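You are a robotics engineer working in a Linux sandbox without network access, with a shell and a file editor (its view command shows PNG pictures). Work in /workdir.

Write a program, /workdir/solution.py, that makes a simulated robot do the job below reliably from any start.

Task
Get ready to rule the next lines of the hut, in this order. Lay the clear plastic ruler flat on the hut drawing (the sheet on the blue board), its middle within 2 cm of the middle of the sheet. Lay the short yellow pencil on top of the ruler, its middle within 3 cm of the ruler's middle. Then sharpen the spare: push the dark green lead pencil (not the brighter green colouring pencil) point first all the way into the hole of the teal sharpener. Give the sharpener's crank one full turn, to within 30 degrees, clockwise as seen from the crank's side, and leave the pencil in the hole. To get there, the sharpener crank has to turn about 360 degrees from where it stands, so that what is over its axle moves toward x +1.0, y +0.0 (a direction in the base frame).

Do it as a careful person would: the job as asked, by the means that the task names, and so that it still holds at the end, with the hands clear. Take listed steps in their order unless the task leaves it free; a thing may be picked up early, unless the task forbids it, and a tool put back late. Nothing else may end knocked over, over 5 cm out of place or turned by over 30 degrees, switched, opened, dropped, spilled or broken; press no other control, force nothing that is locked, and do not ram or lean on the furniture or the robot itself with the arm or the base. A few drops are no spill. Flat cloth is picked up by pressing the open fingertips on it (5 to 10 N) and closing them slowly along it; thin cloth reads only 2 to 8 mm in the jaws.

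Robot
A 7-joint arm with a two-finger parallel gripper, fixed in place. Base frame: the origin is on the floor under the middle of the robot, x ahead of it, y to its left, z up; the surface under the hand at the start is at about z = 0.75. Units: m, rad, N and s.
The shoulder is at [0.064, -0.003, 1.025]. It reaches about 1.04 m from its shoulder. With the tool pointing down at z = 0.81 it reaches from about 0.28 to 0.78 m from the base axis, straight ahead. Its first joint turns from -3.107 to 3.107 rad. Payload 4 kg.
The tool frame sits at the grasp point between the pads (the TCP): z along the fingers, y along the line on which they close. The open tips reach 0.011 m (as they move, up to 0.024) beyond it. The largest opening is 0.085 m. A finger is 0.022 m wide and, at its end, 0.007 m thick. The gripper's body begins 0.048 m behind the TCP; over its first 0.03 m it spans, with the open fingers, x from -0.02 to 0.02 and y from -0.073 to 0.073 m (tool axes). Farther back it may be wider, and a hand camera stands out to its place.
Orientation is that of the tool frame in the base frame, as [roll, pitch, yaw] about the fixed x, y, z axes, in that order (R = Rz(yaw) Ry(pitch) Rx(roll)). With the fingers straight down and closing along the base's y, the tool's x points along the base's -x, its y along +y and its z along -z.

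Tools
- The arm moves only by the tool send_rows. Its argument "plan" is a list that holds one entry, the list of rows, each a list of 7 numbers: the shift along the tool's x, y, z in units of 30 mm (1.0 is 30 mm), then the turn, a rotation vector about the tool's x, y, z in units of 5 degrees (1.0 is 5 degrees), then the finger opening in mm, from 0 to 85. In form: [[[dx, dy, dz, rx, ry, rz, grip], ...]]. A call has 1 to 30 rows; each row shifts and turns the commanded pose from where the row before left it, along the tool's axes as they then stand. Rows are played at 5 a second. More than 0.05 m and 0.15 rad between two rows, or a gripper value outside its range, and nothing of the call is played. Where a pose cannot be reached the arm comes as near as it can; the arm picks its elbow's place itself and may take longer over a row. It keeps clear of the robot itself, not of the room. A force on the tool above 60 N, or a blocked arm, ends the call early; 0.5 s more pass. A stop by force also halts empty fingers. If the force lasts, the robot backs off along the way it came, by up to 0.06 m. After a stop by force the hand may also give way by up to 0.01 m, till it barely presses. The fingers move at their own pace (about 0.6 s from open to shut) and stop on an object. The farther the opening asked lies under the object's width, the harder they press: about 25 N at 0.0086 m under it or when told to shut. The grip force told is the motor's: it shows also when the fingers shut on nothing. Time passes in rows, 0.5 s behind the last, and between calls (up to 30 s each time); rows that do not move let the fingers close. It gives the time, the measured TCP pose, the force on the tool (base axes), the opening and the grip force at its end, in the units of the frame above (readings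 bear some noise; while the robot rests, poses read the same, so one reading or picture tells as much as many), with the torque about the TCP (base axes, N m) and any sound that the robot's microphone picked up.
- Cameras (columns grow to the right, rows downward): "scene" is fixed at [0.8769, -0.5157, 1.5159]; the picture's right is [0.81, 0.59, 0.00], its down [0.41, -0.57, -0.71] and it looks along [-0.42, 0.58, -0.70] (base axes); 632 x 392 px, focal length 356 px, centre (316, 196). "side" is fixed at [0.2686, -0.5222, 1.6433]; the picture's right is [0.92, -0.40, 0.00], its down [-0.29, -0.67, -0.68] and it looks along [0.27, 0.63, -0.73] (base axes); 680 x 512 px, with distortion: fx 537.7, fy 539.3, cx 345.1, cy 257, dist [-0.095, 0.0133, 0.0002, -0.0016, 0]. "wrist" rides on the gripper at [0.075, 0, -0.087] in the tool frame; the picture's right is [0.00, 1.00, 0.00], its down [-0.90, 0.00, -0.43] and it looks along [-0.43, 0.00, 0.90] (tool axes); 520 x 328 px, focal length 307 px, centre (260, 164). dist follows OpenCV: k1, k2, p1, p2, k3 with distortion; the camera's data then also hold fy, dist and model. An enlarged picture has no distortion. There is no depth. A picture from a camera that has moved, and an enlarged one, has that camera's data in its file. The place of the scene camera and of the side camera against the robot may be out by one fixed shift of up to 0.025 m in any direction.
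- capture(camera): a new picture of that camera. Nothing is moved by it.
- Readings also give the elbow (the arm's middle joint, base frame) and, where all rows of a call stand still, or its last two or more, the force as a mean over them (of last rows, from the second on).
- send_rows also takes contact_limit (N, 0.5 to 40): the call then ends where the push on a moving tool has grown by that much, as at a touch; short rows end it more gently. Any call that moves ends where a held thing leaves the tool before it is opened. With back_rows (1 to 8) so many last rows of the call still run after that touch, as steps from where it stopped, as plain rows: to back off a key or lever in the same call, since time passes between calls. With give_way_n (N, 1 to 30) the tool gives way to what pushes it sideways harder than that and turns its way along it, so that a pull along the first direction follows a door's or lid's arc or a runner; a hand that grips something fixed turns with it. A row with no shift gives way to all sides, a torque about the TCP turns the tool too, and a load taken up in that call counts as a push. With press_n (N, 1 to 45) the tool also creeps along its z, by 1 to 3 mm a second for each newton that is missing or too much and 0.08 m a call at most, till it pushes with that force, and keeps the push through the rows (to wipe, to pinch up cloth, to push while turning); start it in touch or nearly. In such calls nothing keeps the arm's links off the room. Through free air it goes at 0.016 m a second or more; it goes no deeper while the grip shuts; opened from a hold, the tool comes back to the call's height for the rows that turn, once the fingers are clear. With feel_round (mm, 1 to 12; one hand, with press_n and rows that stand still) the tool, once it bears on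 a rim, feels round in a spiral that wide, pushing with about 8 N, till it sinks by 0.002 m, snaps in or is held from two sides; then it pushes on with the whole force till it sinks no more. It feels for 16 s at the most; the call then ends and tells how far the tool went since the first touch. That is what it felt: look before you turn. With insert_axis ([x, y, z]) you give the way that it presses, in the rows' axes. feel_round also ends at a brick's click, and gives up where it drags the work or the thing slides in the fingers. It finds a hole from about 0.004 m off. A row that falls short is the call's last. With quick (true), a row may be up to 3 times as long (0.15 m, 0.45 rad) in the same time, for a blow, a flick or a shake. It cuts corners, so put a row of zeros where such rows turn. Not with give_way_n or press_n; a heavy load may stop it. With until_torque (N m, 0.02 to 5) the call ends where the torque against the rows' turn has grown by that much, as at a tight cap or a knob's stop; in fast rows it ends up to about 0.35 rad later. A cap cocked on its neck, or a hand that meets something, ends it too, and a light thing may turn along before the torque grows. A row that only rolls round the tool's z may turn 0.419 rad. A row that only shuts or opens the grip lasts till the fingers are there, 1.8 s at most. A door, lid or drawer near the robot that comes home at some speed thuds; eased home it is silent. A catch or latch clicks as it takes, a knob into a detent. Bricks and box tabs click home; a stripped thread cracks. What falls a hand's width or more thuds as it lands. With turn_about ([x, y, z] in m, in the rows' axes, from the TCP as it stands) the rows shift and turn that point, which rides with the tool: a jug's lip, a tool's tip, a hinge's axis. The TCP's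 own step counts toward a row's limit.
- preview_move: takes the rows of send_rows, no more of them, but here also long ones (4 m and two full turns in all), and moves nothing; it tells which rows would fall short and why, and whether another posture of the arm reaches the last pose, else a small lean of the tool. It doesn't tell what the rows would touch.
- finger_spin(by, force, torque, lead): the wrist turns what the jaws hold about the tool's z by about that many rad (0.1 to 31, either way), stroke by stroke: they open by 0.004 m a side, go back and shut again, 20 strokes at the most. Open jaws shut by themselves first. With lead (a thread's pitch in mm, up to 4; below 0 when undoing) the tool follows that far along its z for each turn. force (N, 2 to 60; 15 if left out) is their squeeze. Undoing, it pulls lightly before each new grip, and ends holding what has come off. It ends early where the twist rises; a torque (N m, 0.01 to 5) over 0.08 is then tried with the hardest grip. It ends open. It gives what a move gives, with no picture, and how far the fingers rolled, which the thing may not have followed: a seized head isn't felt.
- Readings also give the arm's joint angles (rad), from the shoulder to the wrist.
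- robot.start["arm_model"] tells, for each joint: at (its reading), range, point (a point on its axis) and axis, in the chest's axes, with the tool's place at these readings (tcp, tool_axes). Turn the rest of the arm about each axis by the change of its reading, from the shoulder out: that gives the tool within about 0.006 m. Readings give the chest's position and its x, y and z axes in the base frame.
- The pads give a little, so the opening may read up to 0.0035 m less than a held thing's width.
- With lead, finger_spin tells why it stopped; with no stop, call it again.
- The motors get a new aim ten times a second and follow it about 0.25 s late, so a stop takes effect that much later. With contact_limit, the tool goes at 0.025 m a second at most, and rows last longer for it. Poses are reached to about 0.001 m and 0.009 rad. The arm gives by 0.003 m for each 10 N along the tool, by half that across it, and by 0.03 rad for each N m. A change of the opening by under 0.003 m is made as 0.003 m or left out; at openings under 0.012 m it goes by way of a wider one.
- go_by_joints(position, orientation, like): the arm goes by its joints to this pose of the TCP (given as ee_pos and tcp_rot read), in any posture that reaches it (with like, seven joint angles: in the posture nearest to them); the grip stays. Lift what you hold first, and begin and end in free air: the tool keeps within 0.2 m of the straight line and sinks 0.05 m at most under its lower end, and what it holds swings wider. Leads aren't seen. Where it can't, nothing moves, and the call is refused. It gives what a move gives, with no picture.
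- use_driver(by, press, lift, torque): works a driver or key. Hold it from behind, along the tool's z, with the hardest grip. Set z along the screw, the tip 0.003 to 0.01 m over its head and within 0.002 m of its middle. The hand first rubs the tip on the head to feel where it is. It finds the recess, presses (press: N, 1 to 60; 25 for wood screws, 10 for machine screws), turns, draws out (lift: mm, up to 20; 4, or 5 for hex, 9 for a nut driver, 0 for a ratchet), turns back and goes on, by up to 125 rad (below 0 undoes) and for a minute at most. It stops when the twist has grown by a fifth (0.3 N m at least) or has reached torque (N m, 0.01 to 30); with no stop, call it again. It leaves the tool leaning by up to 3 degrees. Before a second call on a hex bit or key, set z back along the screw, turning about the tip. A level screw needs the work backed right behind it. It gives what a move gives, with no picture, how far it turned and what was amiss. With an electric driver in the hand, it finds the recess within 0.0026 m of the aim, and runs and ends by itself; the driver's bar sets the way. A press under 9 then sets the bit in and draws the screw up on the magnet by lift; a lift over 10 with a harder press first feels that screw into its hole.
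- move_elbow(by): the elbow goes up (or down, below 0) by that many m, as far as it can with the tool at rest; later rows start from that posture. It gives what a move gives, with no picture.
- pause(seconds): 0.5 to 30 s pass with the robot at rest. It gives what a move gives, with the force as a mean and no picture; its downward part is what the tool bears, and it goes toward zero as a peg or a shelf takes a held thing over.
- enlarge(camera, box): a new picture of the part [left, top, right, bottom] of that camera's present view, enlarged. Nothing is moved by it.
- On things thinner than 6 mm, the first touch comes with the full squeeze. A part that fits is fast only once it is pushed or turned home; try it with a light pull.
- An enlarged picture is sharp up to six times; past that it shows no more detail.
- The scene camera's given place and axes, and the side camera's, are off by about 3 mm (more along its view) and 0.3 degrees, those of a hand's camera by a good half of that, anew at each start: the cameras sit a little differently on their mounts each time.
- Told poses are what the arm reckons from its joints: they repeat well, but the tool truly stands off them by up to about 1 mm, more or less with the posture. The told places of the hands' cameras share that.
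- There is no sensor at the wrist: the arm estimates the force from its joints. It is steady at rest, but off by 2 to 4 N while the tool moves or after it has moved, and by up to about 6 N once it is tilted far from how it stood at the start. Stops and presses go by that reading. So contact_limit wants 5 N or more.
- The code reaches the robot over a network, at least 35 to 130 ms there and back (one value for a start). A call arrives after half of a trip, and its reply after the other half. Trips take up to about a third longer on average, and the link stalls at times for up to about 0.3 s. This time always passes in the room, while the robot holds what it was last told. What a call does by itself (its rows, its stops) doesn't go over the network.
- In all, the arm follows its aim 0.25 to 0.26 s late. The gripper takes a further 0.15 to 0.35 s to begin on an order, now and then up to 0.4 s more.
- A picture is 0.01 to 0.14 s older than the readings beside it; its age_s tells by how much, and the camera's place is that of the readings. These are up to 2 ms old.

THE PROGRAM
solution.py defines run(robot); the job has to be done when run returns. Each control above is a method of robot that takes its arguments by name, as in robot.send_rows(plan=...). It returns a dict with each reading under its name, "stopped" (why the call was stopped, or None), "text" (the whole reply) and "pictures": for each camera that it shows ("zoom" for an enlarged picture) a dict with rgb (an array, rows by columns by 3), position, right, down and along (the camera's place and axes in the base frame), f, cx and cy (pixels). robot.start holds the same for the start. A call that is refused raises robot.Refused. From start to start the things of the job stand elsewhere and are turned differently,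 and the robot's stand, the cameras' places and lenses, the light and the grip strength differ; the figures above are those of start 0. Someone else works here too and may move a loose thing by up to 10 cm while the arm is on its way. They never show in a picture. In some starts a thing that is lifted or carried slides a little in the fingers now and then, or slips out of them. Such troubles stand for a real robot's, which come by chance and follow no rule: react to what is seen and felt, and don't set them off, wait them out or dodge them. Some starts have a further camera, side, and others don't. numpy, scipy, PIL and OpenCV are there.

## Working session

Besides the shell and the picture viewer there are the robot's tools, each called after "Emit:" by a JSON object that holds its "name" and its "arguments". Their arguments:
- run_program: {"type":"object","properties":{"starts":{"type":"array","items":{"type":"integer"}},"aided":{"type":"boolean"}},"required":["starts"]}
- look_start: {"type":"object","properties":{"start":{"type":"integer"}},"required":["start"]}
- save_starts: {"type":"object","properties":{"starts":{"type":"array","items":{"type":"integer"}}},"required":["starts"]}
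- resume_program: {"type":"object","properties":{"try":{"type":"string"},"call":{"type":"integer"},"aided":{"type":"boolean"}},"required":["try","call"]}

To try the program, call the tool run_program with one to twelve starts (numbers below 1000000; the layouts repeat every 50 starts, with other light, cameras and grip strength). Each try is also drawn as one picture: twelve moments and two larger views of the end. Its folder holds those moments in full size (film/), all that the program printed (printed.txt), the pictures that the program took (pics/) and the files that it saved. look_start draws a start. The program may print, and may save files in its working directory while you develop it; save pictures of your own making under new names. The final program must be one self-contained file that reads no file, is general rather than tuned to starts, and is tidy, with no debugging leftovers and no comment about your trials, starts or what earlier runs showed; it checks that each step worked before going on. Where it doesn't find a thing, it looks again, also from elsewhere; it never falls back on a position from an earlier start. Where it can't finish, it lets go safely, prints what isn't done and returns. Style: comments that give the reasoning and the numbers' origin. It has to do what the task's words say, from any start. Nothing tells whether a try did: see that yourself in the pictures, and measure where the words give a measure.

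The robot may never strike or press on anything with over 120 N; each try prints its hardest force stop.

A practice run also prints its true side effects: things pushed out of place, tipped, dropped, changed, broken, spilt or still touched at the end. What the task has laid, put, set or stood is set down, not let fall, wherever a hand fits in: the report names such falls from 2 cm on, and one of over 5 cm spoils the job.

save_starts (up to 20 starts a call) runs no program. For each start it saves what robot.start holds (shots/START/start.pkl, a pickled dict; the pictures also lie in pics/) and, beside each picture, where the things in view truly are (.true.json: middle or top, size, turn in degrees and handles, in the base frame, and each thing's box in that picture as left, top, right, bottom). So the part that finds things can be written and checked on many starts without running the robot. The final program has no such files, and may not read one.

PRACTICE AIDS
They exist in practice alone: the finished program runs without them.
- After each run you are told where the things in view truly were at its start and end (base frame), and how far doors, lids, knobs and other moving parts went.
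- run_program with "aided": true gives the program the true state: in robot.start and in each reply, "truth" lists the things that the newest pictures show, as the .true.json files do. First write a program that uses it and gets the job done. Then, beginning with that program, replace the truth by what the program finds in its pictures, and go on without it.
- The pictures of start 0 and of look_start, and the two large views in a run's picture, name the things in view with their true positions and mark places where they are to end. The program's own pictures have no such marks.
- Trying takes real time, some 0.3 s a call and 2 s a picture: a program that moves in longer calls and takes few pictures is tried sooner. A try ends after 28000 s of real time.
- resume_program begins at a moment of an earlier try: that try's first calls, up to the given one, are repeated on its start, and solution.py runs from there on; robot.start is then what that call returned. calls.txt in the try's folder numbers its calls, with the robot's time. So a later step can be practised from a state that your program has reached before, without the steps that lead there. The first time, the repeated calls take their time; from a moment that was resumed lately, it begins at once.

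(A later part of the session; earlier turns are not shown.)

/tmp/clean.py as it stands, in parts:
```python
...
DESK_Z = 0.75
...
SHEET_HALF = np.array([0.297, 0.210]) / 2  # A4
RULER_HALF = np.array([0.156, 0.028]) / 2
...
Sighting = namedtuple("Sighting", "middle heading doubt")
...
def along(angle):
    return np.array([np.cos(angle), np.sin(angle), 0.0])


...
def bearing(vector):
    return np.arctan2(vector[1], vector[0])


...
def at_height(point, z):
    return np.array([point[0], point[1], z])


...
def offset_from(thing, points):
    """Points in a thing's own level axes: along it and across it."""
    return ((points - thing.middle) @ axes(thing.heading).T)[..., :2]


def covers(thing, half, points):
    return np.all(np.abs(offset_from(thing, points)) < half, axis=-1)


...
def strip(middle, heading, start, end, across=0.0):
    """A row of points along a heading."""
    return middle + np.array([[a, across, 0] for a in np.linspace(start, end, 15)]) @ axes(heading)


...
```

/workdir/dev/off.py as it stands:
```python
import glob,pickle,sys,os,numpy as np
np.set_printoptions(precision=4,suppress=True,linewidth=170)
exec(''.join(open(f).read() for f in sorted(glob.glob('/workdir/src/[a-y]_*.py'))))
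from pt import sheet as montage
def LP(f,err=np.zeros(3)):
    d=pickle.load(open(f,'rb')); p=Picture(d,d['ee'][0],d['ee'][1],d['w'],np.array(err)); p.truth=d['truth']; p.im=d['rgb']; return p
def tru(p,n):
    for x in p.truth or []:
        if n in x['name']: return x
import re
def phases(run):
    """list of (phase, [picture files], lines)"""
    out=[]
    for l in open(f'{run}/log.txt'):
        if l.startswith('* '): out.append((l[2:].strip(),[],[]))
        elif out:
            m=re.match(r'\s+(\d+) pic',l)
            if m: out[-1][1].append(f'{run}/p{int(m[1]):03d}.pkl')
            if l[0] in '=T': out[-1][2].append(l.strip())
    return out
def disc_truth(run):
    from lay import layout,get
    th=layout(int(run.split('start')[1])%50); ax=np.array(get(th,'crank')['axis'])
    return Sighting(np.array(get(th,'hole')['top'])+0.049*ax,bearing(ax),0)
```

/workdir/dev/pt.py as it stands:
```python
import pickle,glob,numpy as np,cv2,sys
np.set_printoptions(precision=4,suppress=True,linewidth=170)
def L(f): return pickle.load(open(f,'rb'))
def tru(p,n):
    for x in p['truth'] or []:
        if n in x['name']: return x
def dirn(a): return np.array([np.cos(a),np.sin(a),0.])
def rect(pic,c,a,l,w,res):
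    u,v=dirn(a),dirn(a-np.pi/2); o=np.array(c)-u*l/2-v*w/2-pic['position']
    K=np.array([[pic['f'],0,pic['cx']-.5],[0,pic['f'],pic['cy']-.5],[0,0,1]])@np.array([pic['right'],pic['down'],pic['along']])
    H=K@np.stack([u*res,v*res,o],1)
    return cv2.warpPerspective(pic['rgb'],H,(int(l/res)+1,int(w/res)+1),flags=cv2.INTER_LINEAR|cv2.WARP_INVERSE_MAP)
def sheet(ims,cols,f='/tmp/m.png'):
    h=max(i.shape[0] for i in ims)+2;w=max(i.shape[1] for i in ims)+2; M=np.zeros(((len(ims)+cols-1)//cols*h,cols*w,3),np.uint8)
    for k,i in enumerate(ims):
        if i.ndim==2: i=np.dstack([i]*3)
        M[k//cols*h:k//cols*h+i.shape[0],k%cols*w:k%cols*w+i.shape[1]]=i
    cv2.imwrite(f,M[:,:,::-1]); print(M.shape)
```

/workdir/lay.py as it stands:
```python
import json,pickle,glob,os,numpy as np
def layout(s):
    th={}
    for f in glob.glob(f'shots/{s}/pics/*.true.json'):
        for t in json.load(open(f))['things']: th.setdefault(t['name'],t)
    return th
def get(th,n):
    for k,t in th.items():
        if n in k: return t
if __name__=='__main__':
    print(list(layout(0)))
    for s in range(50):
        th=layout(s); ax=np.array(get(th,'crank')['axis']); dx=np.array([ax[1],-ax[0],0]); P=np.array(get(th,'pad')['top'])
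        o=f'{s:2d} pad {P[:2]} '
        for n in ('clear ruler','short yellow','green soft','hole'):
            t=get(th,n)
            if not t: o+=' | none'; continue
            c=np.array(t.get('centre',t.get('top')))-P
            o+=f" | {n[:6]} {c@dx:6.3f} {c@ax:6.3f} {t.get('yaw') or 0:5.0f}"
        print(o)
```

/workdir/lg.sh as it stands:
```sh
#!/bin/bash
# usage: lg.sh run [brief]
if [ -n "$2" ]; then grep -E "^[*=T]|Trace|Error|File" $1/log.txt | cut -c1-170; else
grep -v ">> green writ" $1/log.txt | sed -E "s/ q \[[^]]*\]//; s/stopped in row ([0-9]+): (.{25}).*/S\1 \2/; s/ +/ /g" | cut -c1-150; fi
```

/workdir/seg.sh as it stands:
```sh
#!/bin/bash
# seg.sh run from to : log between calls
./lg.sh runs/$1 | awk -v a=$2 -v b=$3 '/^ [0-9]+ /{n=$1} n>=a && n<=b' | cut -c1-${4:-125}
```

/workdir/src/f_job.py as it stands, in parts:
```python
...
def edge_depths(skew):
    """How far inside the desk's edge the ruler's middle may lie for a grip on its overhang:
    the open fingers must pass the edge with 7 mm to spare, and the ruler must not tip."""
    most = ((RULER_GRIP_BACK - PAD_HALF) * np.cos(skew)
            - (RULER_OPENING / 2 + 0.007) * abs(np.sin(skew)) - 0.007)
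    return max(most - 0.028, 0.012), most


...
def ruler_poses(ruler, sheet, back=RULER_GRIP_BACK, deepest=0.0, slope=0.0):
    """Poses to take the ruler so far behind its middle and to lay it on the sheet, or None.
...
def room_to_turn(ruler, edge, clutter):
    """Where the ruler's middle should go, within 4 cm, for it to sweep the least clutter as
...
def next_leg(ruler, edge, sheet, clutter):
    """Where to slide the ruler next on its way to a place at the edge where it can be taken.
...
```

```bash
cd /workdir; cat > dev/plan_mc.py <<'EOF'
import sys,time; sys.path[:0]=['dev','.']
from off import *
from lay import layout,get
from multiprocessing import Pool
cv2.setNumThreads(1)
def box(T,half):
    return np.vstack([strip(T.middle,T.heading+k*np.pi/2,-half[k%2]*f,half[k%2]*f,half[1-k%2]) for k in range(4) for f in (1,.96,.93)])
def one(seed):
    rng=np.random.default_rng(seed); s=seed%50
    th=layout(s); ax=np.array(get(th,'crank')['axis']); hn=bearing(ax); dx=along(hn-np.pi/2); pad=np.array(get(th,'pad')['top']); S=Sighting(pad-0.005*dx+0.002*ax,hn,0)
    T={n:Sighting(np.array(get(th,n)['centre']),radians(get(th,n)['yaw']),0) for n in ('clear ruler','short yellow','green soft')}
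    edge=Sighting(at_height((pad@dx-0.41)*dx,DESK_Z),hn-np.pi/2,0)
    cl=np.vstack([box(S,SHEET_HALF+.003),box(T['short yellow'],(.043,.004)),box(T['green soft'],(.075,.004)),box(Sighting(pad-0.08*dx-0.253*ax,hn-np.pi/2-radians(65),0),(.018,.01)),box(Sighting(pad-0.06*dx-0.54*ax,hn,0),(.09,.04))]+[strip(pad-0.75*ax+k*dx,hn-np.pi/2,-.4,.2) for k in np.arange(0,.04,.004)])
    def clear(c): return norm(np.maximum(np.abs(offset_from(c,cl))-RULER_HALF,0),axis=1).min()
    while 1:
        r=T['clear ruler']; r=r._replace(middle=r.middle+rng.uniform(.04,.1)*along(rng.uniform(0,7)),heading=r.heading+radians(rng.uniform(-15,15)))
        if clear(r)>0.008 and offset_from(edge,r.middle)[0]>0.06 and not covers(S,SHEET_HALF,r.middle): break
    path=[r]
    for k in range(16):
        lo,hi=edge_depths(r.heading-edge.heading); P=ruler_poses(r,S)
        if P and offset_from(edge,r.middle)[0]<hi: break
        sk=r.heading-edge.heading
        if abs(sk)>radians(30 if room_to_turn(r,edge,cl)[1] else 18): r=r._replace(heading=r.heading-sk*rng.uniform(.7,1.1)); path.append(r); continue
        try: to=next_leg(r,edge,S,cl)
        except Trouble: return seed,99,0,0
        d=to-r.middle; r=r._replace(middle=r.middle+d*rng.uniform(.93,1.05)+np.r_[rng.normal(0,.002,2),0],heading=r.heading+radians(rng.normal(0,40*norm(d)))); path.append(r)
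    m=min([clear(a._replace(middle=a.middle+(b.middle-a.middle)*k)) for a,b in zip(path,path[1:]) for k in np.linspace(0,1,20)]+[9])
    return seed,len(path)-1,round(m*1000),round(offset_from(edge,r.middle)[1],2)
R=Pool(os.cpu_count()).map(one,range(200))
print(np.bincount([min(r[1],17) for r in R])); print([r for r in R if r[1]>6 or r[2]<3 or r[3]<0])
EOF
nproc; OMP_NUM_THREADS=1 timeout 550 python dev/plan_mc.py
```

```text
2
[ 0 89 85 17  6  2  1]
[]
```

Emit:
{"name": "run_program", "arguments": {"starts": [317,322,323,324,325,326,327,328,329,330,331,332]}}

```text
start 317: the program ran to its end; ended at 318 s after 192 calls; force stops 0; side effects: none; picture: runs/040_start317/film.png
truly, at the start (base frame, m): clear ruler middle [0.304, 0.088, 0.751], turned 0.0 degrees; green writing pad top [0.61, 0.448, 0.763], turned -90.0 degrees; short yellow pencil middle [0.404, 0.551, 0.754], turned -90.0 degrees; green soft lead pencil middle [0.425, -0.184, 0.754], turned -93.0 degrees; hole of the pencil sharpener top [0.6, -0.246, 0.824], turned -90.0 degrees; sharpener crank middle [0.6, -0.297, 0.8], turned to 0.0 degrees (shut 0.0, open 360.0); long set square middle [0.549, -0.116, 0.751], turned -86.0 degrees; shavings drawer middle [0.6, -0.236, 0.768], slid to 0.0 (shut 0.0, open 0.05); even-sided set square middle [0.633, 0.015, 0.751], turned -86.0 degrees
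truly, at the end (base frame, m): clear ruler middle [0.604, 0.45, 0.764], turned 0.0 degrees; green writing pad top [0.61, 0.448, 0.763], turned -90.0 degrees; short yellow pencil middle [0.601, 0.453, 0.768], turned -179.0 degrees; green soft lead pencil middle [0.6, -0.171, 0.821], turned -90.0 degrees; hole of the pencil sharpener top [0.6, -0.246, 0.824], turned -90.0 degrees; sharpener crank middle [0.598, -0.297, 0.8], turned to 364.5 degrees (shut 0.0, open 360.0); long set square middle [0.549, -0.116, 0.751], turned -86.0 degrees; shavings drawer middle [0.6, -0.236, 0.768], slid to 0.0 (shut 0.0, open 0.05); even-sided set square middle [0.633, 0.015, 0.751], turned -86.0 degrees; green wax crayon middle [0.783, -0.136, 0.759], turned 0.0 degrees; red wax crayon middle [0.783, -0.09, 0.759], turned -2.0 degrees; yellow wax crayon middle [0.787, -0.113, 0.759], turned 2.0 degrees; blue wax crayon middle [0.787, -0.159, 0.759], turned -2.0 degrees; brown wax crayon middle [0.783, -0.182, 0.759], turned 2.0 degrees; orange crayon tray middle [0.785, -0.15, 0.757], turned -90.0 degrees; pink wax crayon middle [0.787, -0.205, 0.759], turned 0.0 degrees
truly, parts that move: sharpener crank turns from 0 (shut) to 360 (open) degrees: 0 at the start, -1.1 to 364.5 on the way, 364.5 at the end; shavings drawer slides from 0 (shut) to 50 (open) mm: 0 at the start, 0 to 0 on the way, 0 at the end; lamp shade turns from -50 (shut) to 50 (open) degrees: -0 at the start, -0 to -0 on the way, -0 at the end; ink pad lid turns from 0 (shut) to 170 (open) degrees: 170 at the start, 170 to 170 on the way, 170 at the end; watercolour box lid turns from 0 (shut) to 115 (open) degrees: 115 at the start, 115 to 115 on the way, 115 at the end
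Done.

start 322: the program ran to its end; ended at 276 s after 160 calls; force stops 0; side effects: none; picture: runs/040_start322/film.png
truly, at the start (base frame, m): clear ruler middle [0.413, 0.25, 0.751], turned 0.0 degrees; green writing pad top [0.61, 0.498, 0.763], turned -90.0 degrees; short yellow pencil middle [0.225, 0.5, 0.754], turned -90.0 degrees; green soft lead pencil middle [0.402, -0.148, 0.754], turned 49.0 degrees; hole of the pencil sharpener top [0.6, -0.196, 0.824], turned -90.0 degrees; sharpener crank middle [0.6, -0.247, 0.8], turned to 0.0 degrees (shut 0.0, open 360.0); white eraser middle [0.53, 0.245, 0.756], turned -65.0 degrees; drawing of the hut middle [0.605, 0.5, 0.763], its own corners [[0.71, 0.352, 0.763], [0.71, 0.649, 0.763], [0.5, 0.648, 0.763], [0.5, 0.351, 0.763]], 100% lying open; green writing pad middle [0.61, 0.498, 0.761], turned 93.0 degrees
truly, at the end (base frame, m): clear ruler middle [0.607, 0.5, 0.764], turned 0.0 degrees; green writing pad top [0.61, 0.498, 0.763], turned -90.0 degrees; short yellow pencil middle [0.613, 0.503, 0.768], turned -1.0 degrees; green soft lead pencil middle [0.601, -0.121, 0.821], turned -91.0 degrees; hole of the pencil sharpener top [0.6, -0.196, 0.824], turned -90.0 degrees; sharpener crank middle [0.599, -0.247, 0.8], turned to 363.0 degrees (shut 0.0, open 360.0); long set square middle [0.549, -0.066, 0.751], turned -86.0 degrees; shavings drawer middle [0.6, -0.186, 0.768], slid to 0.0 (shut 0.0, open 0.05); even-sided set square middle [0.633, 0.065, 0.751], turned -86.0 degrees; green wax crayon middle [0.783, -0.086, 0.759], turned 0.0 degrees; red wax crayon middle [0.783, -0.04, 0.759], turned -2.0 degrees; yellow wax crayon middle [0.787, -0.063, 0.759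], turned 2.0 degrees; blue wax crayon middle [0.787, -0.109, 0.759], turned -2.0 degrees; brown wax crayon middle [0.783, -0.132, 0.759], turned 2.0 degrees; orange crayon tray middle [0.785, -0.1, 0.757], turned -90.0 degrees; pink wax crayon middle [0.787, -0.155, 0.759], turned 0.0 degrees
truly, parts that move: sharpener crank turns from 0 (shut) to 360 (open) degrees: 0 at the start, -2 to 363.1 on the way, 363 at the end; lamp shade turns from -50 (shut) to 50 (open) degrees: -0 at the start, -0 to -0 on the way, -0 at the end; shavings drawer slides from 0 (shut) to 50 (open) mm: 0 at the start, 0 to 0 on the way, 0 at the end; ink pad lid turns from 0 (shut) to 170 (open) degrees: 170 at the start, 170 to 170 on the way, 170 at the end
Done.

start 323: the program ran to its end; ended at 296 s after 168 calls; force stops 0; side effects: none; picture: runs/040_start323/film.png
truly, at the start (base frame, m): clear ruler middle [0.469, 0.189, 0.751], turned 0.0 degrees; green writing pad top [0.66, 0.548, 0.763], turned -90.0 degrees; short yellow pencil middle [0.354, 0.46, 0.754], turned -90.0 degrees; green soft lead pencil middle [0.305, 0.003, 0.754], turned 1.0 degrees; hole of the pencil sharpener top [0.65, -0.146, 0.824], turned -90.0 degrees; sharpener crank middle [0.65, -0.197, 0.8], turned to 0.0 degrees (shut 0.0, open 360.0); white eraser middle [0.58, 0.295, 0.756], turned -65.0 degrees; protractor middle [0.686, 0.247, 0.751], turned -98.0 degrees; even-sided set square middle [0.683, 0.114, 0.751], turned -86.0 degrees; lamp shade middle [0.684, 0.592, 1.272], turned to -0.0 degrees (shut -50.0, open 50.0)
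truly, at the end (base frame, m): clear ruler middle [0.656, 0.553, 0.764], turned 1.0 degrees; green writing pad top [0.66, 0.548, 0.763], turned -90.0 degrees; short yellow pencil middle [0.651, 0.554, 0.768], turned -180.0 degrees; green soft lead pencil middle [0.65, -0.071, 0.821], turned -90.0 degrees; hole of the pencil sharpener top [0.65, -0.146, 0.824], turned -90.0 degrees; sharpener crank middle [0.648, -0.197, 0.8], turned to 364.0 degrees (shut 0.0, open 360.0); long set square middle [0.599, -0.016, 0.751], turned -86.0 degrees; shavings drawer middle [0.65, -0.136, 0.768], slid to 0.0 (shut 0.0, open 0.05); even-sided set square middle [0.683, 0.114, 0.751], turned -86.0 degrees; green wax crayon middle [0.833, -0.036, 0.759], turned 0.0 degrees; red wax crayon middle [0.833, 0.01, 0.759], turned -2.0 degrees; yellow wax crayon middle [0.837, -0.013, 0.759], turned 2.0 degrees; brown wax crayon middle [0.833, -0.082, 0.759], turned 2.0 degrees; blue wax crayon middle [0.837, -0.059, 0.759], turned -2.0 degrees; orange crayon tray middle [0.835, -0.05, 0.757], turned -90.0 degrees; pink wax crayon middle [0.837, -0.105, 0.759], turned 0.0 degrees
truly, parts that move: sharpener crank turns from 0 (shut) to 360 (open) degrees: 0 at the start, 0 to 364 on the way, 364 at the end; lamp shade turns from -50 (shut) to 50 (open) degrees: -0 at the start, -0 to -0 on the way, -0 at the end; shavings drawer slides from 0 (shut) to 50 (open) mm: 0 at the start, 0 to 0 on the way, 0 at the end; ink pad lid turns from 0 (shut) to 170 (open) degrees: 170 at the start, 170 to 170 on the way, 170 at the end
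Done.

start 324: the program ran to its end; ended at 299 s after 167 calls; force stops 0; side effects: none; picture: runs/040_start324/film.png
truly, at the start (base frame, m): clear ruler middle [0.445, 0.334, 0.751], turned 0.0 degrees; green writing pad top [0.66, 0.648, 0.763], turned -90.0 degrees; short yellow pencil middle [0.354, 0.644, 0.754], turned -90.0 degrees; green soft lead pencil middle [0.283, 0.321, 0.754], turned 121.0 degrees; hole of the pencil sharpener top [0.65, -0.046, 0.824], turned -90.0 degrees; sharpener crank middle [0.65, -0.097, 0.8], turned to 0.0 degrees (shut 0.0, open 360.0); shavings drawer middle [0.65, -0.036, 0.768], slid to 0.0 (shut 0.0, open 0.05); long set square middle [0.599, 0.084, 0.751], turned -86.0 degrees
truly, at the end (base frame, m): clear ruler middle [0.653, 0.652, 0.764], turned 49.0 degrees; green writing pad top [0.66, 0.648, 0.763], turned -90.0 degrees; short yellow pencil middle [0.647, 0.648, 0.768], turned -133.0 degrees; green soft lead pencil middle [0.65, 0.029, 0.821], turned -90.0 degrees; hole of the pencil sharpener top [0.65, -0.046, 0.824], turned -90.0 degrees; sharpener crank middle [0.649, -0.097, 0.8], turned to 363.3 degrees (shut 0.0, open 360.0); long set square middle [0.599, 0.084, 0.751], turned -86.0 degrees; shavings drawer middle [0.65, -0.036, 0.768], slid to 0.0 (shut 0.0, open 0.05); even-sided set square middle [0.683, 0.214, 0.751], turned -86.0 degrees; green wax crayon middle [0.833, 0.064, 0.759], turned 0.0 degrees; brown wax crayon middle [0.833, 0.018, 0.759], turned 2.0 degrees; blue wax crayon middle [0.837, 0.041, 0.759], turned -2.0 degrees; yellow wax crayon middle [0.837, 0.087, 0.759], turned 2.0 degrees; red wax crayon middle [0.833, 0.11, 0.759], turned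 -2.0 degrees; pink wax crayon middle [0.837, -0.005, 0.759], turned 0.0 degrees; orange crayon tray middle [0.835, 0.05, 0.757], turned -90.0 degrees
truly, parts that move: sharpener crank turns from 0 (shut) to 360 (open) degrees: 0 at the start, -2.7 to 363.4 on the way, 363.3 at the end; shavings drawer slides from 0 (shut) to 50 (open) mm: 0 at the start, 0 to 0 on the way, 0 at the end; ink pad lid turns from 0 (shut) to 170 (open) degrees: 170 at the start, 170 to 170 on the way, 170 at the end; right table drawer slides from 0 (shut) to 320 (open) mm: 0 at the start, 0 to 0 on the way, 0 at the end; lamp shade turns from -50 (shut) to 50 (open) degrees: -0 at the start, -0 to -0 on the way, -0 at the end; dial turns from 0 (shut) to 355 (open) degrees: 0 at the start, 0 to 0 on the way, 0 at the end
Done.

start 325: the program ran to its end; ended at 219 s after 129 calls; force stops 0; side effects: none; picture: runs/040_start325/film.png
truly, at the start (base frame, m): clear ruler middle [0.266, 0.497, 0.751], turned 0.0 degrees; green writing pad top [0.61, 0.498, 0.763], turned -90.0 degrees; short yellow pencil middle [0.352, 0.573, 0.754], turned -90.0 degrees; green soft lead pencil middle [0.318, 0.066, 0.754], turned -98.0 degrees; hole of the pencil sharpener top [0.6, -0.196, 0.824], turned -90.0 degrees; sharpener crank middle [0.6, -0.247, 0.8], turned to 0.0 degrees (shut 0.0, open 360.0); white eraser middle [0.53, 0.245, 0.756], turned -65.0 degrees; even-sided set square middle [0.633, 0.064, 0.751], turned -86.0 degrees; long set square middle [0.549, -0.066, 0.751], turned -86.0 degrees; protractor middle [0.636, 0.197, 0.751], turned -98.0 degrees; red coloured pencil middle [0.735, 0.119, 0.758], turned 89.0 degrees; orange coloured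 pencil middle [0.754, 0.112, 0.758], turned 90.0 degrees; green coloured pencil middle [0.773, 0.116, 0.758], turned 91.0 degrees; shavings drawer middle [0.6, -0.186, 0.768], slid to 0.0 (shut 0.0, open 0.05); wooden pencil tray middle [0.785, 0.115, 0.756], turned -90.0 degrees; blue coloured pencil middle [0.792, 0.119, 0.758], turned 89.0 degrees
truly, at the end (base frame, m): clear ruler middle [0.605, 0.498, 0.764], turned 0.0 degrees; green writing pad top [0.61, 0.498, 0.763], turned -90.0 degrees; short yellow pencil middle [0.611, 0.498, 0.768], turned 0.0 degrees; green soft lead pencil middle [0.6, -0.121, 0.821], turned -89.0 degrees; hole of the pencil sharpener top [0.6, -0.196, 0.824], turned -90.0 degrees; sharpener crank middle [0.597, -0.247, 0.8], turned to 366.4 degrees (shut 0.0, open 360.0); long set square middle [0.549, -0.066, 0.751], turned -86.0 degrees; shavings drawer middle [0.6, -0.186, 0.768], slid to 0.0 (shut 0.0, open 0.05); even-sided set square middle [0.633, 0.064, 0.751], turned -86.0 degrees; green wax crayon middle [0.783, -0.086, 0.759], turned 0.0 degrees; red wax crayon middle [0.783, -0.04, 0.759], turned -2.0 degrees; yellow wax crayon middle [0.787, -0.063, 0.759], turned 2.0 degrees; blue wax crayon middle [0.787, -0.109, 0.759], turned -2.0 degrees; brown wax crayon middle [0.783, -0.132, 0.759], turned 2.0 degrees; orange crayon tray middle [0.785, -0.1, 0.757], turned -90.0 degrees; pink wax crayon middle [0.787, -0.155, 0.759], turned 0.0 degrees
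truly, parts that move: sharpener crank turns from 0 (shut) to 360 (open) degrees: 0 at the start, 0 to 366.4 on the way, 366.4 at the end; shavings drawer slides from 0 (shut) to 50 (open) mm: 0 at the start, 0 to 0 on the way, 0 at the end; lamp shade turns from -50 (shut) to 50 (open) degrees: -0 at the start, -0 to -0 on the way, -0 at the end; ink pad lid turns from 0 (shut) to 170 (open) degrees: 170 at the start, 170 to 170 on the way, 170 at the end
Done.

start 326: the program ran to its end; ended at 272 s after 160 calls; force stops 0; side effects: none; picture: runs/040_start326/film.png
truly, at the start (base frame, m): clear ruler middle [0.403, 0.584, 0.751], turned 0.0 degrees; green writing pad top [0.66, 0.548, 0.763], turned -90.0 degrees; short yellow pencil middle [0.407, 0.329, 0.754], turned -90.0 degrees; green soft lead pencil middle [0.483, 0.345, 0.754], turned -111.0 degrees; hole of the pencil sharpener top [0.65, -0.146, 0.824], turned -90.0 degrees; sharpener crank middle [0.65, -0.197, 0.8], turned to 0.0 degrees (shut 0.0, open 360.0)
truly, at the end (base frame, m): clear ruler middle [0.653, 0.553, 0.764], turned 0.0 degrees; green writing pad top [0.66, 0.548, 0.763], turned -90.0 degrees; short yellow pencil middle [0.65, 0.55, 0.768], turned -179.0 degrees; green soft lead pencil middle [0.651, -0.071, 0.821], turned -91.0 degrees; hole of the pencil sharpener top [0.65, -0.146, 0.824], turned -90.0 degrees; sharpener crank middle [0.648, -0.197, 0.8], turned to 364.6 degrees (shut 0.0, open 360.0); long set square middle [0.599, -0.016, 0.751], turned -86.0 degrees; shavings drawer middle [0.65, -0.136, 0.768], slid to 0.0 (shut 0.0, open 0.05); even-sided set square middle [0.683, 0.114, 0.751], turned -86.0 degrees; green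 wax crayon middle [0.833, -0.036, 0.759], turned 0.0 degrees; red wax crayon middle [0.833, 0.01, 0.759], turned -2.0 degrees; yellow wax crayon middle [0.837, -0.013, 0.759], turned 2.0 degrees; brown wax crayon middle [0.833, -0.082, 0.759], turned 2.0 degrees; blue wax crayon middle [0.837, -0.059, 0.759], turned -2.0 degrees; orange crayon tray middle [0.835, -0.05, 0.757], turned -90.0 degrees; pink wax crayon middle [0.837, -0.105, 0.759], turned 0.0 degrees
truly, parts that move: sharpener crank turns from 0 (shut) to 360 (open) degrees: 0 at the start, -1.4 to 364.6 on the way, 364.6 at the end; right table drawer slides from 0 (shut) to 320 (open) mm: 0 at the start, 0 to 0 on the way, 0 at the end; shavings drawer slides from 0 (shut) to 50 (open) mm: 0 at the start, 0 to 0 on the way, 0 at the end; ink pad lid turns from 0 (shut) to 170 (open) degrees: 170 at the start, 170 to 170 on the way, 170 at the end; lamp shade turns from -50 (shut) to 50 (open) degrees: -0 at the start, -0 to -0 on the way, -0 at the end
Done.

start 327: the program ran to its end; ended at 262 s after 150 calls; force stops 0; side effects: none; picture: runs/040_start327/film.png
truly, at the start (base frame, m): clear ruler middle [0.336, 0.41, 0.751], turned 0.0 degrees; green writing pad top [0.61, 0.548, 0.763], turned -90.0 degrees; short yellow pencil middle [0.37, 0.633, 0.754], turned -90.0 degrees; green soft lead pencil middle [0.314, -0.003, 0.754], turned -165.0 degrees; hole of the pencil sharpener top [0.6, -0.146, 0.824], turned -90.0 degrees; sharpener crank middle [0.6, -0.197, 0.8], turned to 0.0 degrees (shut 0.0, open 360.0); white eraser middle [0.53, 0.295, 0.756], turned -65.0 degrees; protractor middle [0.636, 0.247, 0.751], turned -98.0 degrees; even-sided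 set square middle [0.633, 0.114, 0.751], turned -86.0 degrees
truly, at the end (base frame, m): clear ruler middle [0.603, 0.552, 0.764], turned 0.0 degrees; green writing pad top [0.61, 0.548, 0.763], turned -90.0 degrees; short yellow pencil middle [0.607, 0.549, 0.769], turned 0.0 degrees; green soft lead pencil middle [0.6, -0.071, 0.821], turned -90.0 degrees; hole of the pencil sharpener top [0.6, -0.146, 0.824], turned -90.0 degrees; sharpener crank middle [0.599, -0.197, 0.8], turned to 363.3 degrees (shut 0.0, open 360.0); long set square middle [0.549, -0.016, 0.751], turned -86.0 degrees; shavings drawer middle [0.6, -0.136, 0.768], slid to 0.0 (shut 0.0, open 0.05); even-sided set square middle [0.633, 0.114, 0.751], turned -86.0 degrees; green wax crayon middle [0.783, -0.036, 0.759], turned 0.0 degrees; red wax crayon middle [0.783, 0.01, 0.759], turned -2.0 degrees; yellow wax crayon middle [0.787, -0.013, 0.759], turned 2.0 degrees; brown wax crayon middle [0.783, -0.082, 0.759], turned 2.0 degrees; blue wax crayon middle [0.787, -0.059, 0.759], turned -2.0 degrees; orange crayon tray middle [0.785, -0.05, 0.757], turned -90.0 degrees; pink wax crayon middle [0.787, -0.105, 0.759], turned 0.0 degrees
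truly, parts that move: sharpener crank turns from 0 (shut) to 360 (open) degrees: 0 at the start, 0 to 363.5 on the way, 363.3 at the end; lamp shade turns from -50 (shut) to 50 (open) degrees: -0 at the start, -0 to -0 on the way, -0 at the end; right table drawer slides from 0 (shut) to 320 (open) mm: 0 at the start, 0 to 0 on the way, 0 at the end; shavings drawer slides from 0 (shut) to 50 (open) mm: 0 at the start, 0 to 0 on the way, 0 at the end; ink pad lid turns from 0 (shut) to 170 (open) degrees: 170 at the start, 170 to 170 on the way, 170 at the end; left table drawer slides from 0 (shut) to 320 (open) mm: 0 at the start, 0 to 0 on the way, 0 at the end
Done.

start 328: the program ran to its end; ended at 237 s after 143 calls; force stops 0; side effects: none; picture: runs/040_start328/film.png
truly, at the start (base frame, m): clear ruler middle [0.417, 0.175, 0.751], turned 0.0 degrees; green writing pad top [0.61, 0.398, 0.763], turned -90.0 degrees; short yellow pencil middle [0.397, 0.297, 0.754], turned -90.0 degrees; green soft lead pencil middle [0.303, -0.123, 0.754], turned -27.0 degrees; hole of the pencil sharpener top [0.6, -0.296, 0.824], turned -90.0 degrees; sharpener crank middle [0.6, -0.347, 0.8], turned to 0.0 degrees (shut 0.0, open 360.0); white eraser middle [0.53, 0.145, 0.756], turned -65.0 degrees; even-sided set square middle [0.633, -0.036, 0.751], turned -86.0 degrees; long set square middle [0.549, -0.166, 0.751], turned -86.0 degrees; protractor middle [0.636, 0.097, 0.751], turned -98.0 degrees; red coloured pencil middle [0.735, 0.019, 0.758], turned 89.0 degrees; orange coloured pencil middle [0.754, 0.012, 0.758], turned 90.0 degrees; shavings drawer middle [0.6, -0.286, 0.768], slid to 0.0 (shut 0.0, open 0.05); green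 coloured pencil middle [0.773, 0.016, 0.758], turned 91.0 degrees
truly, at the end (base frame, m): clear ruler middle [0.603, 0.4, 0.764], turned -1.0 degrees; green writing pad top [0.61, 0.398, 0.763], turned -90.0 degrees; short yellow pencil middle [0.599, 0.401, 0.768], turned 179.0 degrees; green soft lead pencil middle [0.599, -0.221, 0.821], turned -89.0 degrees; hole of the pencil sharpener top [0.6, -0.296, 0.824], turned -90.0 degrees; sharpener crank middle [0.599, -0.347, 0.8], turned to 363.3 degrees (shut 0.0, open 360.0); long set square middle [0.549, -0.166, 0.751], turned -86.0 degrees; shavings drawer middle [0.6, -0.286, 0.768], slid to 0.0 (shut 0.0, open 0.05); even-sided set square middle [0.633, -0.036, 0.751], turned -86.0 degrees; green wax crayon middle [0.783, -0.186, 0.759], turned 0.0 degrees; red wax crayon middle [0.783, -0.14, 0.759], turned -2.0 degrees; yellow wax crayon middle [0.787, -0.163, 0.759], turned 2.0 degrees; blue wax crayon middle [0.787, -0.209, 0.759], turned -2.0 degrees; brown wax crayon middle [0.783, -0.232, 0.759], turned 2.0 degrees; orange crayon tray middle [0.785, -0.2, 0.757], turned -90.0 degrees; pink wax crayon middle [0.787, -0.255, 0.759], turned 0.0 degrees
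truly, parts that move: sharpener crank turns from 0 (shut) to 360 (open) degrees: 0 at the start, 0 to 363.3 on the way, 363.3 at the end; shavings drawer slides from 0 (shut) to 50 (open) mm: 0 at the start, 0 to 0 on the way, 0 at the end; lamp shade turns from -50 (shut) to 50 (open) degrees: -0 at the start, -0 to -0 on the way, -0 at the end; ink pad lid turns from 0 (shut) to 170 (open) degrees: 170 at the start, 170 to 170 on the way, 170 at the end
Done.

start 329: the program ran to its end; ended at 229 s after 131 calls; force stops 0; side effects: none; picture: runs/040_start329/film.png
truly, at the start (base frame, m): clear ruler middle [0.261, 0.444, 0.751], turned 0.0 degrees; green writing pad top [0.61, 0.548, 0.763], turned -90.0 degrees; short yellow pencil middle [0.435, 0.767, 0.754], turned -90.0 degrees; green soft lead pencil middle [0.42, 0.255, 0.754], turned 65.0 degrees; hole of the pencil sharpener top [0.6, -0.146, 0.824], turned -90.0 degrees; sharpener crank middle [0.6, -0.197, 0.8], turned to 0.0 degrees (shut 0.0, open 360.0); white eraser middle [0.53, 0.295, 0.756], turned -65.0 degrees
truly, at the end (base frame, m): clear ruler middle [0.606, 0.549, 0.764], turned 1.0 degrees; green writing pad top [0.61, 0.548, 0.763], turned -90.0 degrees; short yellow pencil middle [0.605, 0.552, 0.768], turned -179.0 degrees; green soft lead pencil middle [0.6, -0.071, 0.821], turned -89.0 degrees; hole of the pencil sharpener top [0.6, -0.146, 0.824], turned -90.0 degrees; sharpener crank middle [0.599, -0.197, 0.8], turned to 363.3 degrees (shut 0.0, open 360.0); long set square middle [0.549, -0.016, 0.751], turned -86.0 degrees; shavings drawer middle [0.6, -0.136, 0.768], slid to 0.0 (shut 0.0, open 0.05); even-sided set square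 middle [0.633, 0.114, 0.751], turned -86.0 degrees; green wax crayon middle [0.783, -0.036, 0.759], turned 0.0 degrees; red wax crayon middle [0.783, 0.01, 0.759], turned -2.0 degrees; yellow wax crayon middle [0.787, -0.013, 0.759], turned 2.0 degrees; brown wax crayon middle [0.783, -0.082, 0.759], turned 2.0 degrees; blue wax crayon middle [0.787, -0.059, 0.759], turned -2.0 degrees; orange crayon tray middle [0.785, -0.05, 0.757], turned -90.0 degrees; pink wax crayon middle [0.787, -0.105, 0.759], turned 0.0 degrees
truly, parts that move: sharpener crank turns from 0 (shut) to 360 (open) degrees: 0 at the start, 0 to 364.5 on the way, 363.3 at the end; shavings drawer slides from 0 (shut) to 50 (open) mm: 0 at the start, 0 to 0 on the way, 0 at the end; ink pad lid turns from 0 (shut) to 170 (open) degrees: 170 at the start, 170 to 170 on the way, 170 at the end; watercolour box lid turns from 0 (shut) to 115 (open) degrees: 115 at the start, 115 to 115 on the way, 115 at the end
Done.

start 330: the program ran to its end; ended at 342 s after 211 calls; force stops 0; side effects: none; picture: runs/040_start330/film.png
truly, at the start (base frame, m): clear ruler middle [0.425, 0.07, 0.751], turned 0.0 degrees; green writing pad top [0.61, 0.398, 0.763], turned -90.0 degrees; short yellow pencil middle [0.302, 0.319, 0.754], turned -90.0 degrees; green soft lead pencil middle [0.35, -0.023, 0.754], turned 31.0 degrees; hole of the pencil sharpener top [0.6, -0.296, 0.824], turned -90.0 degrees; sharpener crank middle [0.6, -0.347, 0.8], turned to 0.0 degrees (shut 0.0, open 360.0); white eraser middle [0.53, 0.145, 0.756], turned -65.0 degrees; even-sided set square middle [0.633, -0.036, 0.751], turned -86.0 degrees; long set square middle [0.549, -0.166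, 0.751], turned -86.0 degrees; protractor middle [0.636, 0.097, 0.751], turned -98.0 degrees; red coloured pencil middle [0.735, 0.019, 0.758], turned 89.0 degrees; orange coloured pencil middle [0.754, 0.012, 0.758], turned 90.0 degrees; shavings drawer middle [0.6, -0.286, 0.768], slid to 0.0 (shut 0.0, open 0.05); green coloured pencil middle [0.773, 0.016, 0.758], turned 91.0 degrees
truly, at the end (base frame, m): clear ruler middle [0.607, 0.4, 0.764], turned 0.0 degrees; green writing pad top [0.61, 0.398, 0.763], turned -90.0 degrees; short yellow pencil middle [0.604, 0.4, 0.768], turned -179.0 degrees; green soft lead pencil middle [0.6, -0.221, 0.821], turned -91.0 degrees; hole of the pencil sharpener top [0.6, -0.296, 0.824], turned -90.0 degrees; sharpener crank middle [0.599, -0.347, 0.8], turned to 361.9 degrees (shut 0.0, open 360.0); long set square middle [0.549, -0.166, 0.751], turned -86.0 degrees; shavings drawer middle [0.6, -0.286, 0.768], slid to 0.0 (shut 0.0, open 0.05); even-sided set square middle [0.633, -0.036, 0.751], turned -86.0 degrees; green wax crayon middle [0.783, -0.186, 0.759], turned 0.0 degrees; red wax crayon middle [0.783, -0.14, 0.759], turned -2.0 degrees; yellow wax crayon middle [0.787, -0.163, 0.759], turned 2.0 degrees; blue wax crayon middle [0.787, -0.209, 0.759], turned -2.0 degrees; brown wax crayon middle [0.783, -0.232, 0.759], turned 2.0 degrees; orange crayon tray middle [0.785, -0.2, 0.757], turned -90.0 degrees; pink wax crayon middle [0.787, -0.255, 0.759], turned 0.0 degrees
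truly, parts that move: sharpener crank turns from 0 (shut) to 360 (open) degrees: 0 at the start, -1.6 to 362 on the way, 361.9 at the end; shavings drawer slides from 0 (shut) to 50 (open) mm: 0 at the start, 0 to 0 on the way, 0 at the end; lamp shade turns from -50 (shut) to 50 (open) degrees: -0 at the start, -0 to -0 on the way, -0 at the end; ink pad lid turns from 0 (shut) to 170 (open) degrees: 170 at the start, 170 to 170 on the way, 170 at the end
Done.

start 331: the program ran to its end; ended at 278 s after 159 calls; force stops 0; side effects: none; picture: runs/040_start331/film.png
truly, at the start (base frame, m): clear ruler middle [0.383, 0.35, 0.751], turned 0.0 degrees; green writing pad top [0.61, 0.498, 0.763], turned -90.0 degrees; short yellow pencil middle [0.275, 0.71, 0.754], turned -90.0 degrees; green soft lead pencil middle [0.292, 0.191, 0.754], turned -110.0 degrees; hole of the pencil sharpener top [0.6, -0.196, 0.824], turned -90.0 degrees; sharpener crank middle [0.6, -0.247, 0.8], turned to 0.0 degrees (shut 0.0, open 360.0); white eraser middle [0.53, 0.245, 0.756], turned -65.0 degrees; lamp shade middle [0.634, 0.542, 1.272], turned to -0.0 degrees (shut -50.0, open 50.0); protractor middle [0.636, 0.197, 0.751], turned -98.0 degrees; drawing of the hut middle [0.605, 0.5, 0.763], its own corners [[0.71, 0.351, 0.763], [0.71, 0.648, 0.763], [0.5, 0.648, 0.763], [0.5, 0.351, 0.763]], 100% lying open; green writing pad middle [0.61, 0.498, 0.761], turned 93.0 degrees; blue lap board middle [0.618, 0.499, 0.755], turned 91.0 degrees; even-sided set square middle [0.633, 0.064, 0.751], turned -86.0 degrees
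truly, at the end (base frame, m): clear ruler middle [0.605, 0.498, 0.764], turned 0.0 degrees; green writing pad top [0.61, 0.498, 0.763], turned -90.0 degrees; short yellow pencil middle [0.603, 0.494, 0.768], turned -179.0 degrees; green soft lead pencil middle [0.601, -0.121, 0.821], turned -91.0 degrees; hole of the pencil sharpener top [0.6, -0.196, 0.824], turned -90.0 degrees; sharpener crank middle [0.598, -0.247, 0.8], turned to 364.6 degrees (shut 0.0, open 360.0); long set square middle [0.549, -0.066, 0.751], turned -86.0 degrees; shavings drawer middle [0.6, -0.186, 0.768], slid to 0.0 (shut 0.0, open 0.05); even-sided set square middle [0.633, 0.064, 0.751], turned -86.0 degrees; green wax crayon middle [0.783, -0.086, 0.759], turned 0.0 degrees; red wax crayon middle [0.783, -0.04, 0.759], turned -2.0 degrees; yellow wax crayon middle [0.787, -0.063, 0.759], turned 2.0 degrees; blue wax crayon middle [0.787, -0.109, 0.759], turned -2.0 degrees; brown wax crayon middle [0.783, -0.132, 0.759], turned 2.0 degrees; orange crayon tray middle [0.785, -0.1, 0.757], turned -90.0 degrees; pink wax crayon middle [0.787, -0.155, 0.759], turned 0.0 degrees
truly, parts that move: sharpener crank turns from 0 (shut) to 360 (open) degrees: 0 at the start, 0 to 364.6 on the way, 364.6 at the end; lamp shade turns from -50 (shut) to 50 (open) degrees: -0 at the start, -0 to -0 on the way, -0 at the end; right table drawer slides from 0 (shut) to 320 (open) mm: 0 at the start, 0 to 0 on the way, 0 at the end; shavings drawer slides from 0 (shut) to 50 (open) mm: 0 at the start, 0 to 0 on the way, 0 at the end; ink pad lid turns from 0 (shut) to 170 (open) degrees: 170 at the start, 170 to 170 on the way, 170 at the end; left table drawer slides from 0 (shut) to 320 (open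) mm: 0 at the start, 0 to 0 on the way, 0 at the end; watercolour box lid turns from 0 (shut) to 115 (open) degrees: 115 at the start, 115 to 115 on the way, 115 at the end
Done.

start 332: the program ran to its end; ended at 286 s after 171 calls; force stops 0; side effects: none; picture: runs/040_start332/film.png
truly, at the start (base frame, m): clear ruler middle [0.477, 0.299, 0.751], turned 0.0 degrees; green writing pad top [0.61, 0.498, 0.763], turned -90.0 degrees; short yellow pencil middle [0.385, 0.748, 0.754], turned -90.0 degrees; green soft lead pencil middle [0.403, 0.213, 0.754], turned 40.0 degrees; hole of the pencil sharpener top [0.6, -0.196, 0.824], turned -90.0 degrees; sharpener crank middle [0.6, -0.247, 0.8], turned to 0.0 degrees (shut 0.0, open 360.0); long set square middle [0.549, -0.066, 0.751], turned -86.0 degrees; even-sided set square middle [0.633, 0.064, 0.751], turned -86.0 degrees; white eraser middle [0.53, 0.245, 0.756], turned -65.0 degrees; protractor middle [0.636, 0.197, 0.751], turned -98.0 degrees; shavings drawer middle [0.6, -0.186, 0.768], slid to 0.0 (shut 0.0, open 0.05); red coloured pencil middle [0.735, 0.119, 0.758], turned 89.0 degrees; orange coloured pencil middle [0.754, 0.112, 0.758], turned 90.0 degrees
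truly, at the end (base frame, m): clear ruler middle [0.603, 0.502, 0.764], turned 0.0 degrees; green writing pad top [0.61, 0.498, 0.763], turned -90.0 degrees; short yellow pencil middle [0.602, 0.503, 0.768], turned -178.0 degrees; green soft lead pencil middle [0.601, -0.121, 0.821], turned -91.0 degrees; hole of the pencil sharpener top [0.6, -0.196, 0.824], turned -90.0 degrees; sharpener crank middle [0.598, -0.247, 0.8], turned to 365.6 degrees (shut 0.0, open 360.0); long set square middle [0.549, -0.066, 0.751], turned -86.0 degrees; shavings drawer middle [0.6, -0.186, 0.768], slid to 0.0 (shut 0.0, open 0.05); even-sided set square middle [0.633, 0.064, 0.751], turned -86.0 degrees; green wax crayon middle [0.783, -0.086, 0.759], turned 0.0 degrees; red wax crayon middle [0.783, -0.04, 0.759], turned -2.0 degrees; yellow wax crayon middle [0.787, -0.063, 0.759], turned 2.0 degrees; blue wax crayon middle [0.787, -0.109, 0.759], turned -2.0 degrees; brown wax crayon middle [0.783, -0.132, 0.759], turned 2.0 degrees; orange crayon tray middle [0.785, -0.1, 0.757], turned -90.0 degrees; pink wax crayon middle [0.787, -0.155, 0.759], turned 0.0 degrees
truly, parts that move: sharpener crank turns from 0 (shut) to 360 (open) degrees: 0 at the start, -2.2 to 365.6 on the way, 365.6 at the end; shavings drawer slides from 0 (shut) to 50 (open) mm: 0 at the start, 0 to 0 on the way, 0 at the end; ink pad lid turns from 0 (shut) to 170 (open) degrees: 170 at the start, 170 to 170 on the way, 170 at the end; lamp shade turns from -50 (shut) to 50 (open) degrees: -0 at the start, -0 to -0 on the way, -0 at the end; watercolour box lid turns from 0 (shut) to 115 (open) degrees: 115 at the start, 115 to 115 on the way, 115 at the end
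Done.
```

```bash
cd /workdir; python br.py runs/040* | sed 's/survey sh measure sh//; s/turn turn ru sh ye out=-[45][09]$//'; ./seg.sh 040_start317 108 160 130 | grep -E "front_end|conta=8|feel|TROUBLE|find green"
```

```text
040_start317  ru slide ru slide ru carry !!54:it is no longer where it was ru slide ru carry STOP77:row 14: the held thing left the to !!77:it slipped out of the fingers ru slide ru slide ru carry ru sh ye take ye out=None@142 gr take out=-50 
040_start322  ru slide ru slide ru carry ru sh ye take !!78:it is no longer where it was ye take ye out=None@106 gr take out=-50 
040_start323  ru slide !!36:it is no longer where it was ru slide ru slide ru slide ru slide ru carry ru sh ye take ye out=None@117 gr take out=-49 
040_start324  ru slide ru slide ru slide ru carry ru sh ye take ye out=None@102 gr take STOP114:row 23: the held thing left the to !!114:it slipped out of the fingers out=None@119 gr take out=-50 
040_start325  ru slide ru carry ru sh ye take STOP74:row 1: the held thing left the too !!74:it slipped out of the fingers ye out=None@82 gr take out=-49 
040_start326  ru slide !!38:it is no longer where it was ru slide ru carry ru sh ye take STOP86:row 5: the held thing left the too !!86:it slipped out of the fingers ye take ye out=None@111 gr take out=-49 
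040_start327  ru slide ru carry ru sh ye take STOP72:row 18: the held thing left the to !!72:it slipped out of the fingers ye take ye out=None@98 gr take out=-50 
040_start328  ru slide ru slide ru carry ru sh ye take ye out=None@94 gr take out=-49 
040_start329  ru slide ru carry ru sh ye take STOP72:row 20: the held thing left the to !!72:it slipped out of the fingers ye out=None@80 gr take out=-49 
040_start330  ru slide ru slide ru slide ru slide ru slide ru slide ru slide ru slide ru slide ru carry ru sh ye take ye out=None@159 gr take out=-49 
040_start331  ru slide ru slide ru carry ru sh ye take ye out=None@95 gr take !!104:it is no longer where it was out=None@109 gr take out=-49 
040_start332  ru slide ru slide ru slide ru slide ru carry ru sh ye take ye out=None@113 gr take out=-49 turn STOP146:row 8: the held thing left the too !!146:it slipped out of the fingers 
= feel 1.3
= front_end [41.2561 0.0453]
= feel -0.0
= feel -0.2
= find green pencil [ 0.4253 -0.1842 0.7535] 266.4 doubt 0.40
= front_end [59.588 0.1416]
= feel 0.1
= front_end [59.4683 1.1905]
= front_end [59.4051 0.657 ]
```

```bash
cd /workdir; grep -E "= find ruler|TROUBLE|low ruler" runs/040_start317/log.txt | cut -c1-130; echo; grep -E "= find ruler|TROUBLE" runs/040_start330/log.txt | cut -c1-100; echo; ./seg.sh 040_start332 138 162 110
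```

```text
= find ruler [0.3041 0.0874 0.751 ] -1.0 doubt 0.56
= find ruler [0.2562 0.1933 0.751 ] -0.0 doubt 0.69
= find ruler [0.2344 0.2557 0.751 ] 3.5 doubt 0.66
= low ruler score (np.float32(1.8816365), array([0.2608, 0.2337, 0.751 ]), np.float64(0.06108652381979973))
TROUBLE it is no longer where it was
= find ruler [0.2796 0.2346 0.751 ] 3.0 doubt 0.56
= find ruler [0.2363 0.266  0.751 ] 4.5 doubt 0.69
= low ruler score (np.float32(4.6199303), array([0.227 , 0.2633, 0.751 ]), np.float64(0.07853981633974305))
TROUBLE it slipped out of the fingers
= find ruler [0.4121 0.4164 0.751 ] -0.5 doubt 0.56
= find ruler [0.3032 0.4164 0.751 ] -0.5 doubt 0.56
= find ruler [0.2377 0.4173 0.751 ] -0.0 doubt 0.56
= low ruler score (np.float32(5.308118), array([0.2287, 0.4163, 0.751 ]), np.float64(-1.7763568394002505e-15))
= find ruler [0.6049 0.45   0.764 ] 0.5 doubt 0.56
= find ruler [0.6044 0.4515 0.764 ] -0.5 doubt 0.40

= find ruler [0.4242 0.0695 0.751 ] -1.0 doubt 0.56
= find ruler [0.3373 0.1453 0.751 ] -0.5 doubt 0.56
= find ruler [0.3854 0.2254 0.751 ] 1.0 doubt 0.56
= find ruler [0.3991 0.2432 0.751 ] 1.0 doubt 0.56
= find ruler [0.4049 0.3195 0.751 ] 2.0 doubt 0.56
= find ruler [0.4058 0.3551 0.751 ] 3.0 doubt 0.56
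= find ruler [0.3981 0.3981 0.751 ] 6.0 doubt 0.56
= find ruler [0.3875 0.4226 0.751 ] 5.0 doubt 0.56
= find ruler [0.2795 0.4248 0.751 ] 7.0 doubt 0.67
= find ruler [0.2349 0.4234 0.751 ] 7.5 doubt 0.56
= find ruler [0.6075 0.3988 0.764 ] 1.0 doubt 0.56
= find ruler [0.608  0.3983 0.764 ] 0.5 doubt 0.39

 138 pic
 139 231s send 4 [ 0.601 -0.2588 0.934 ] F [1 1 0] w 30.2 
 140 233s send 8 [ 0.6021 -0.2578 0.8224] F [1 0 2] w 30.2 
 141 234s send 1 [ 0.6011 -0.2588 0.823 ] F [1 0 1] w 30.2 
 142 237s send 12 conta=5 [ 0.6017 -0.2591 0.8014] F [2 1 2] w 30.2 
= feel 0.4
 143 238s send 1 [ 0.6017 -0.2591 0.8014] F [2 1 2] w 13.7 
 144 240s send 8 [ 0.5733 -0.2585 0.8167] F [ 5 -1 -4] w 13.7 
 145 242s send 8 [ 0.5665 -0.2586 0.8518] F [-2 0 -4] w 14.0 
 146 246s send 8 [ 0.609 -0.2586 0.8873] F [1 0 1] w 10.1 S8 the held thing left the t
TROUBLE it slipped out of the fingers
* let_go
 147 247s send 1 [ 0.6087 -0.2585 0.8863] F [1 0 1] w 18.0 
 148 248s send 4 [ 0.6085 -0.2593 0.912 ] F [ 0 0 -1] w 18.0 
 149 250s send 4 [ 0.6086 -0.2594 0.9715] F [ 0 0 -1] w 18.0 
* turn_crank
 150 251s send 4 [ 0.6022 -0.2608 0.9633] F [0 0 0] w 85.3 
 151 pic
 152 253s send 4 [ 0.6166 -0.259 0.9347] F [0 0 1] w 30.2 
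 153 254s send 4 [ 0.618 -0.258 0.8872] F [1 1 1] w 30.2 
 154 255s send 1 [ 0.6172 -0.2585 0.8898] F [1 0 0] w 30.2 
 155 258s send 12 conta=5 [ 0.6174 -0.2588 0.8665] F [1 0 2] w 30.2 
= feel -0.7
 156 260s send 1 [ 0.6175 -0.2588 0.8666] F [1 0 2] w 13.7 
 157 262s send 8 [ 0.6346 -0.2585 0.8399] F [-3 0 4] w 13.7 
 158 264s send 8 [ 0.6285 -0.2587 0.8058] F [10 -2 2] w 13.7 
 159 266s send 5 [ 0.5975 -0.2585 0.7972] F [5 0 1] w 13.7 
 160 267s send 1 [ 0.5969 -0.2583 0.8025] F [0 1 2] w 29.5 
 161 269s send 7 [ 0.5967 -0.2591 0.9347] F [1 0 0] w 29.5 
= turn_crank [ 0. 360.]
* turn_crank
 162 271s send 4 [ 0.6025 -0.2616 0.961 ] F [ 1 -1 0] w 85.3 
```

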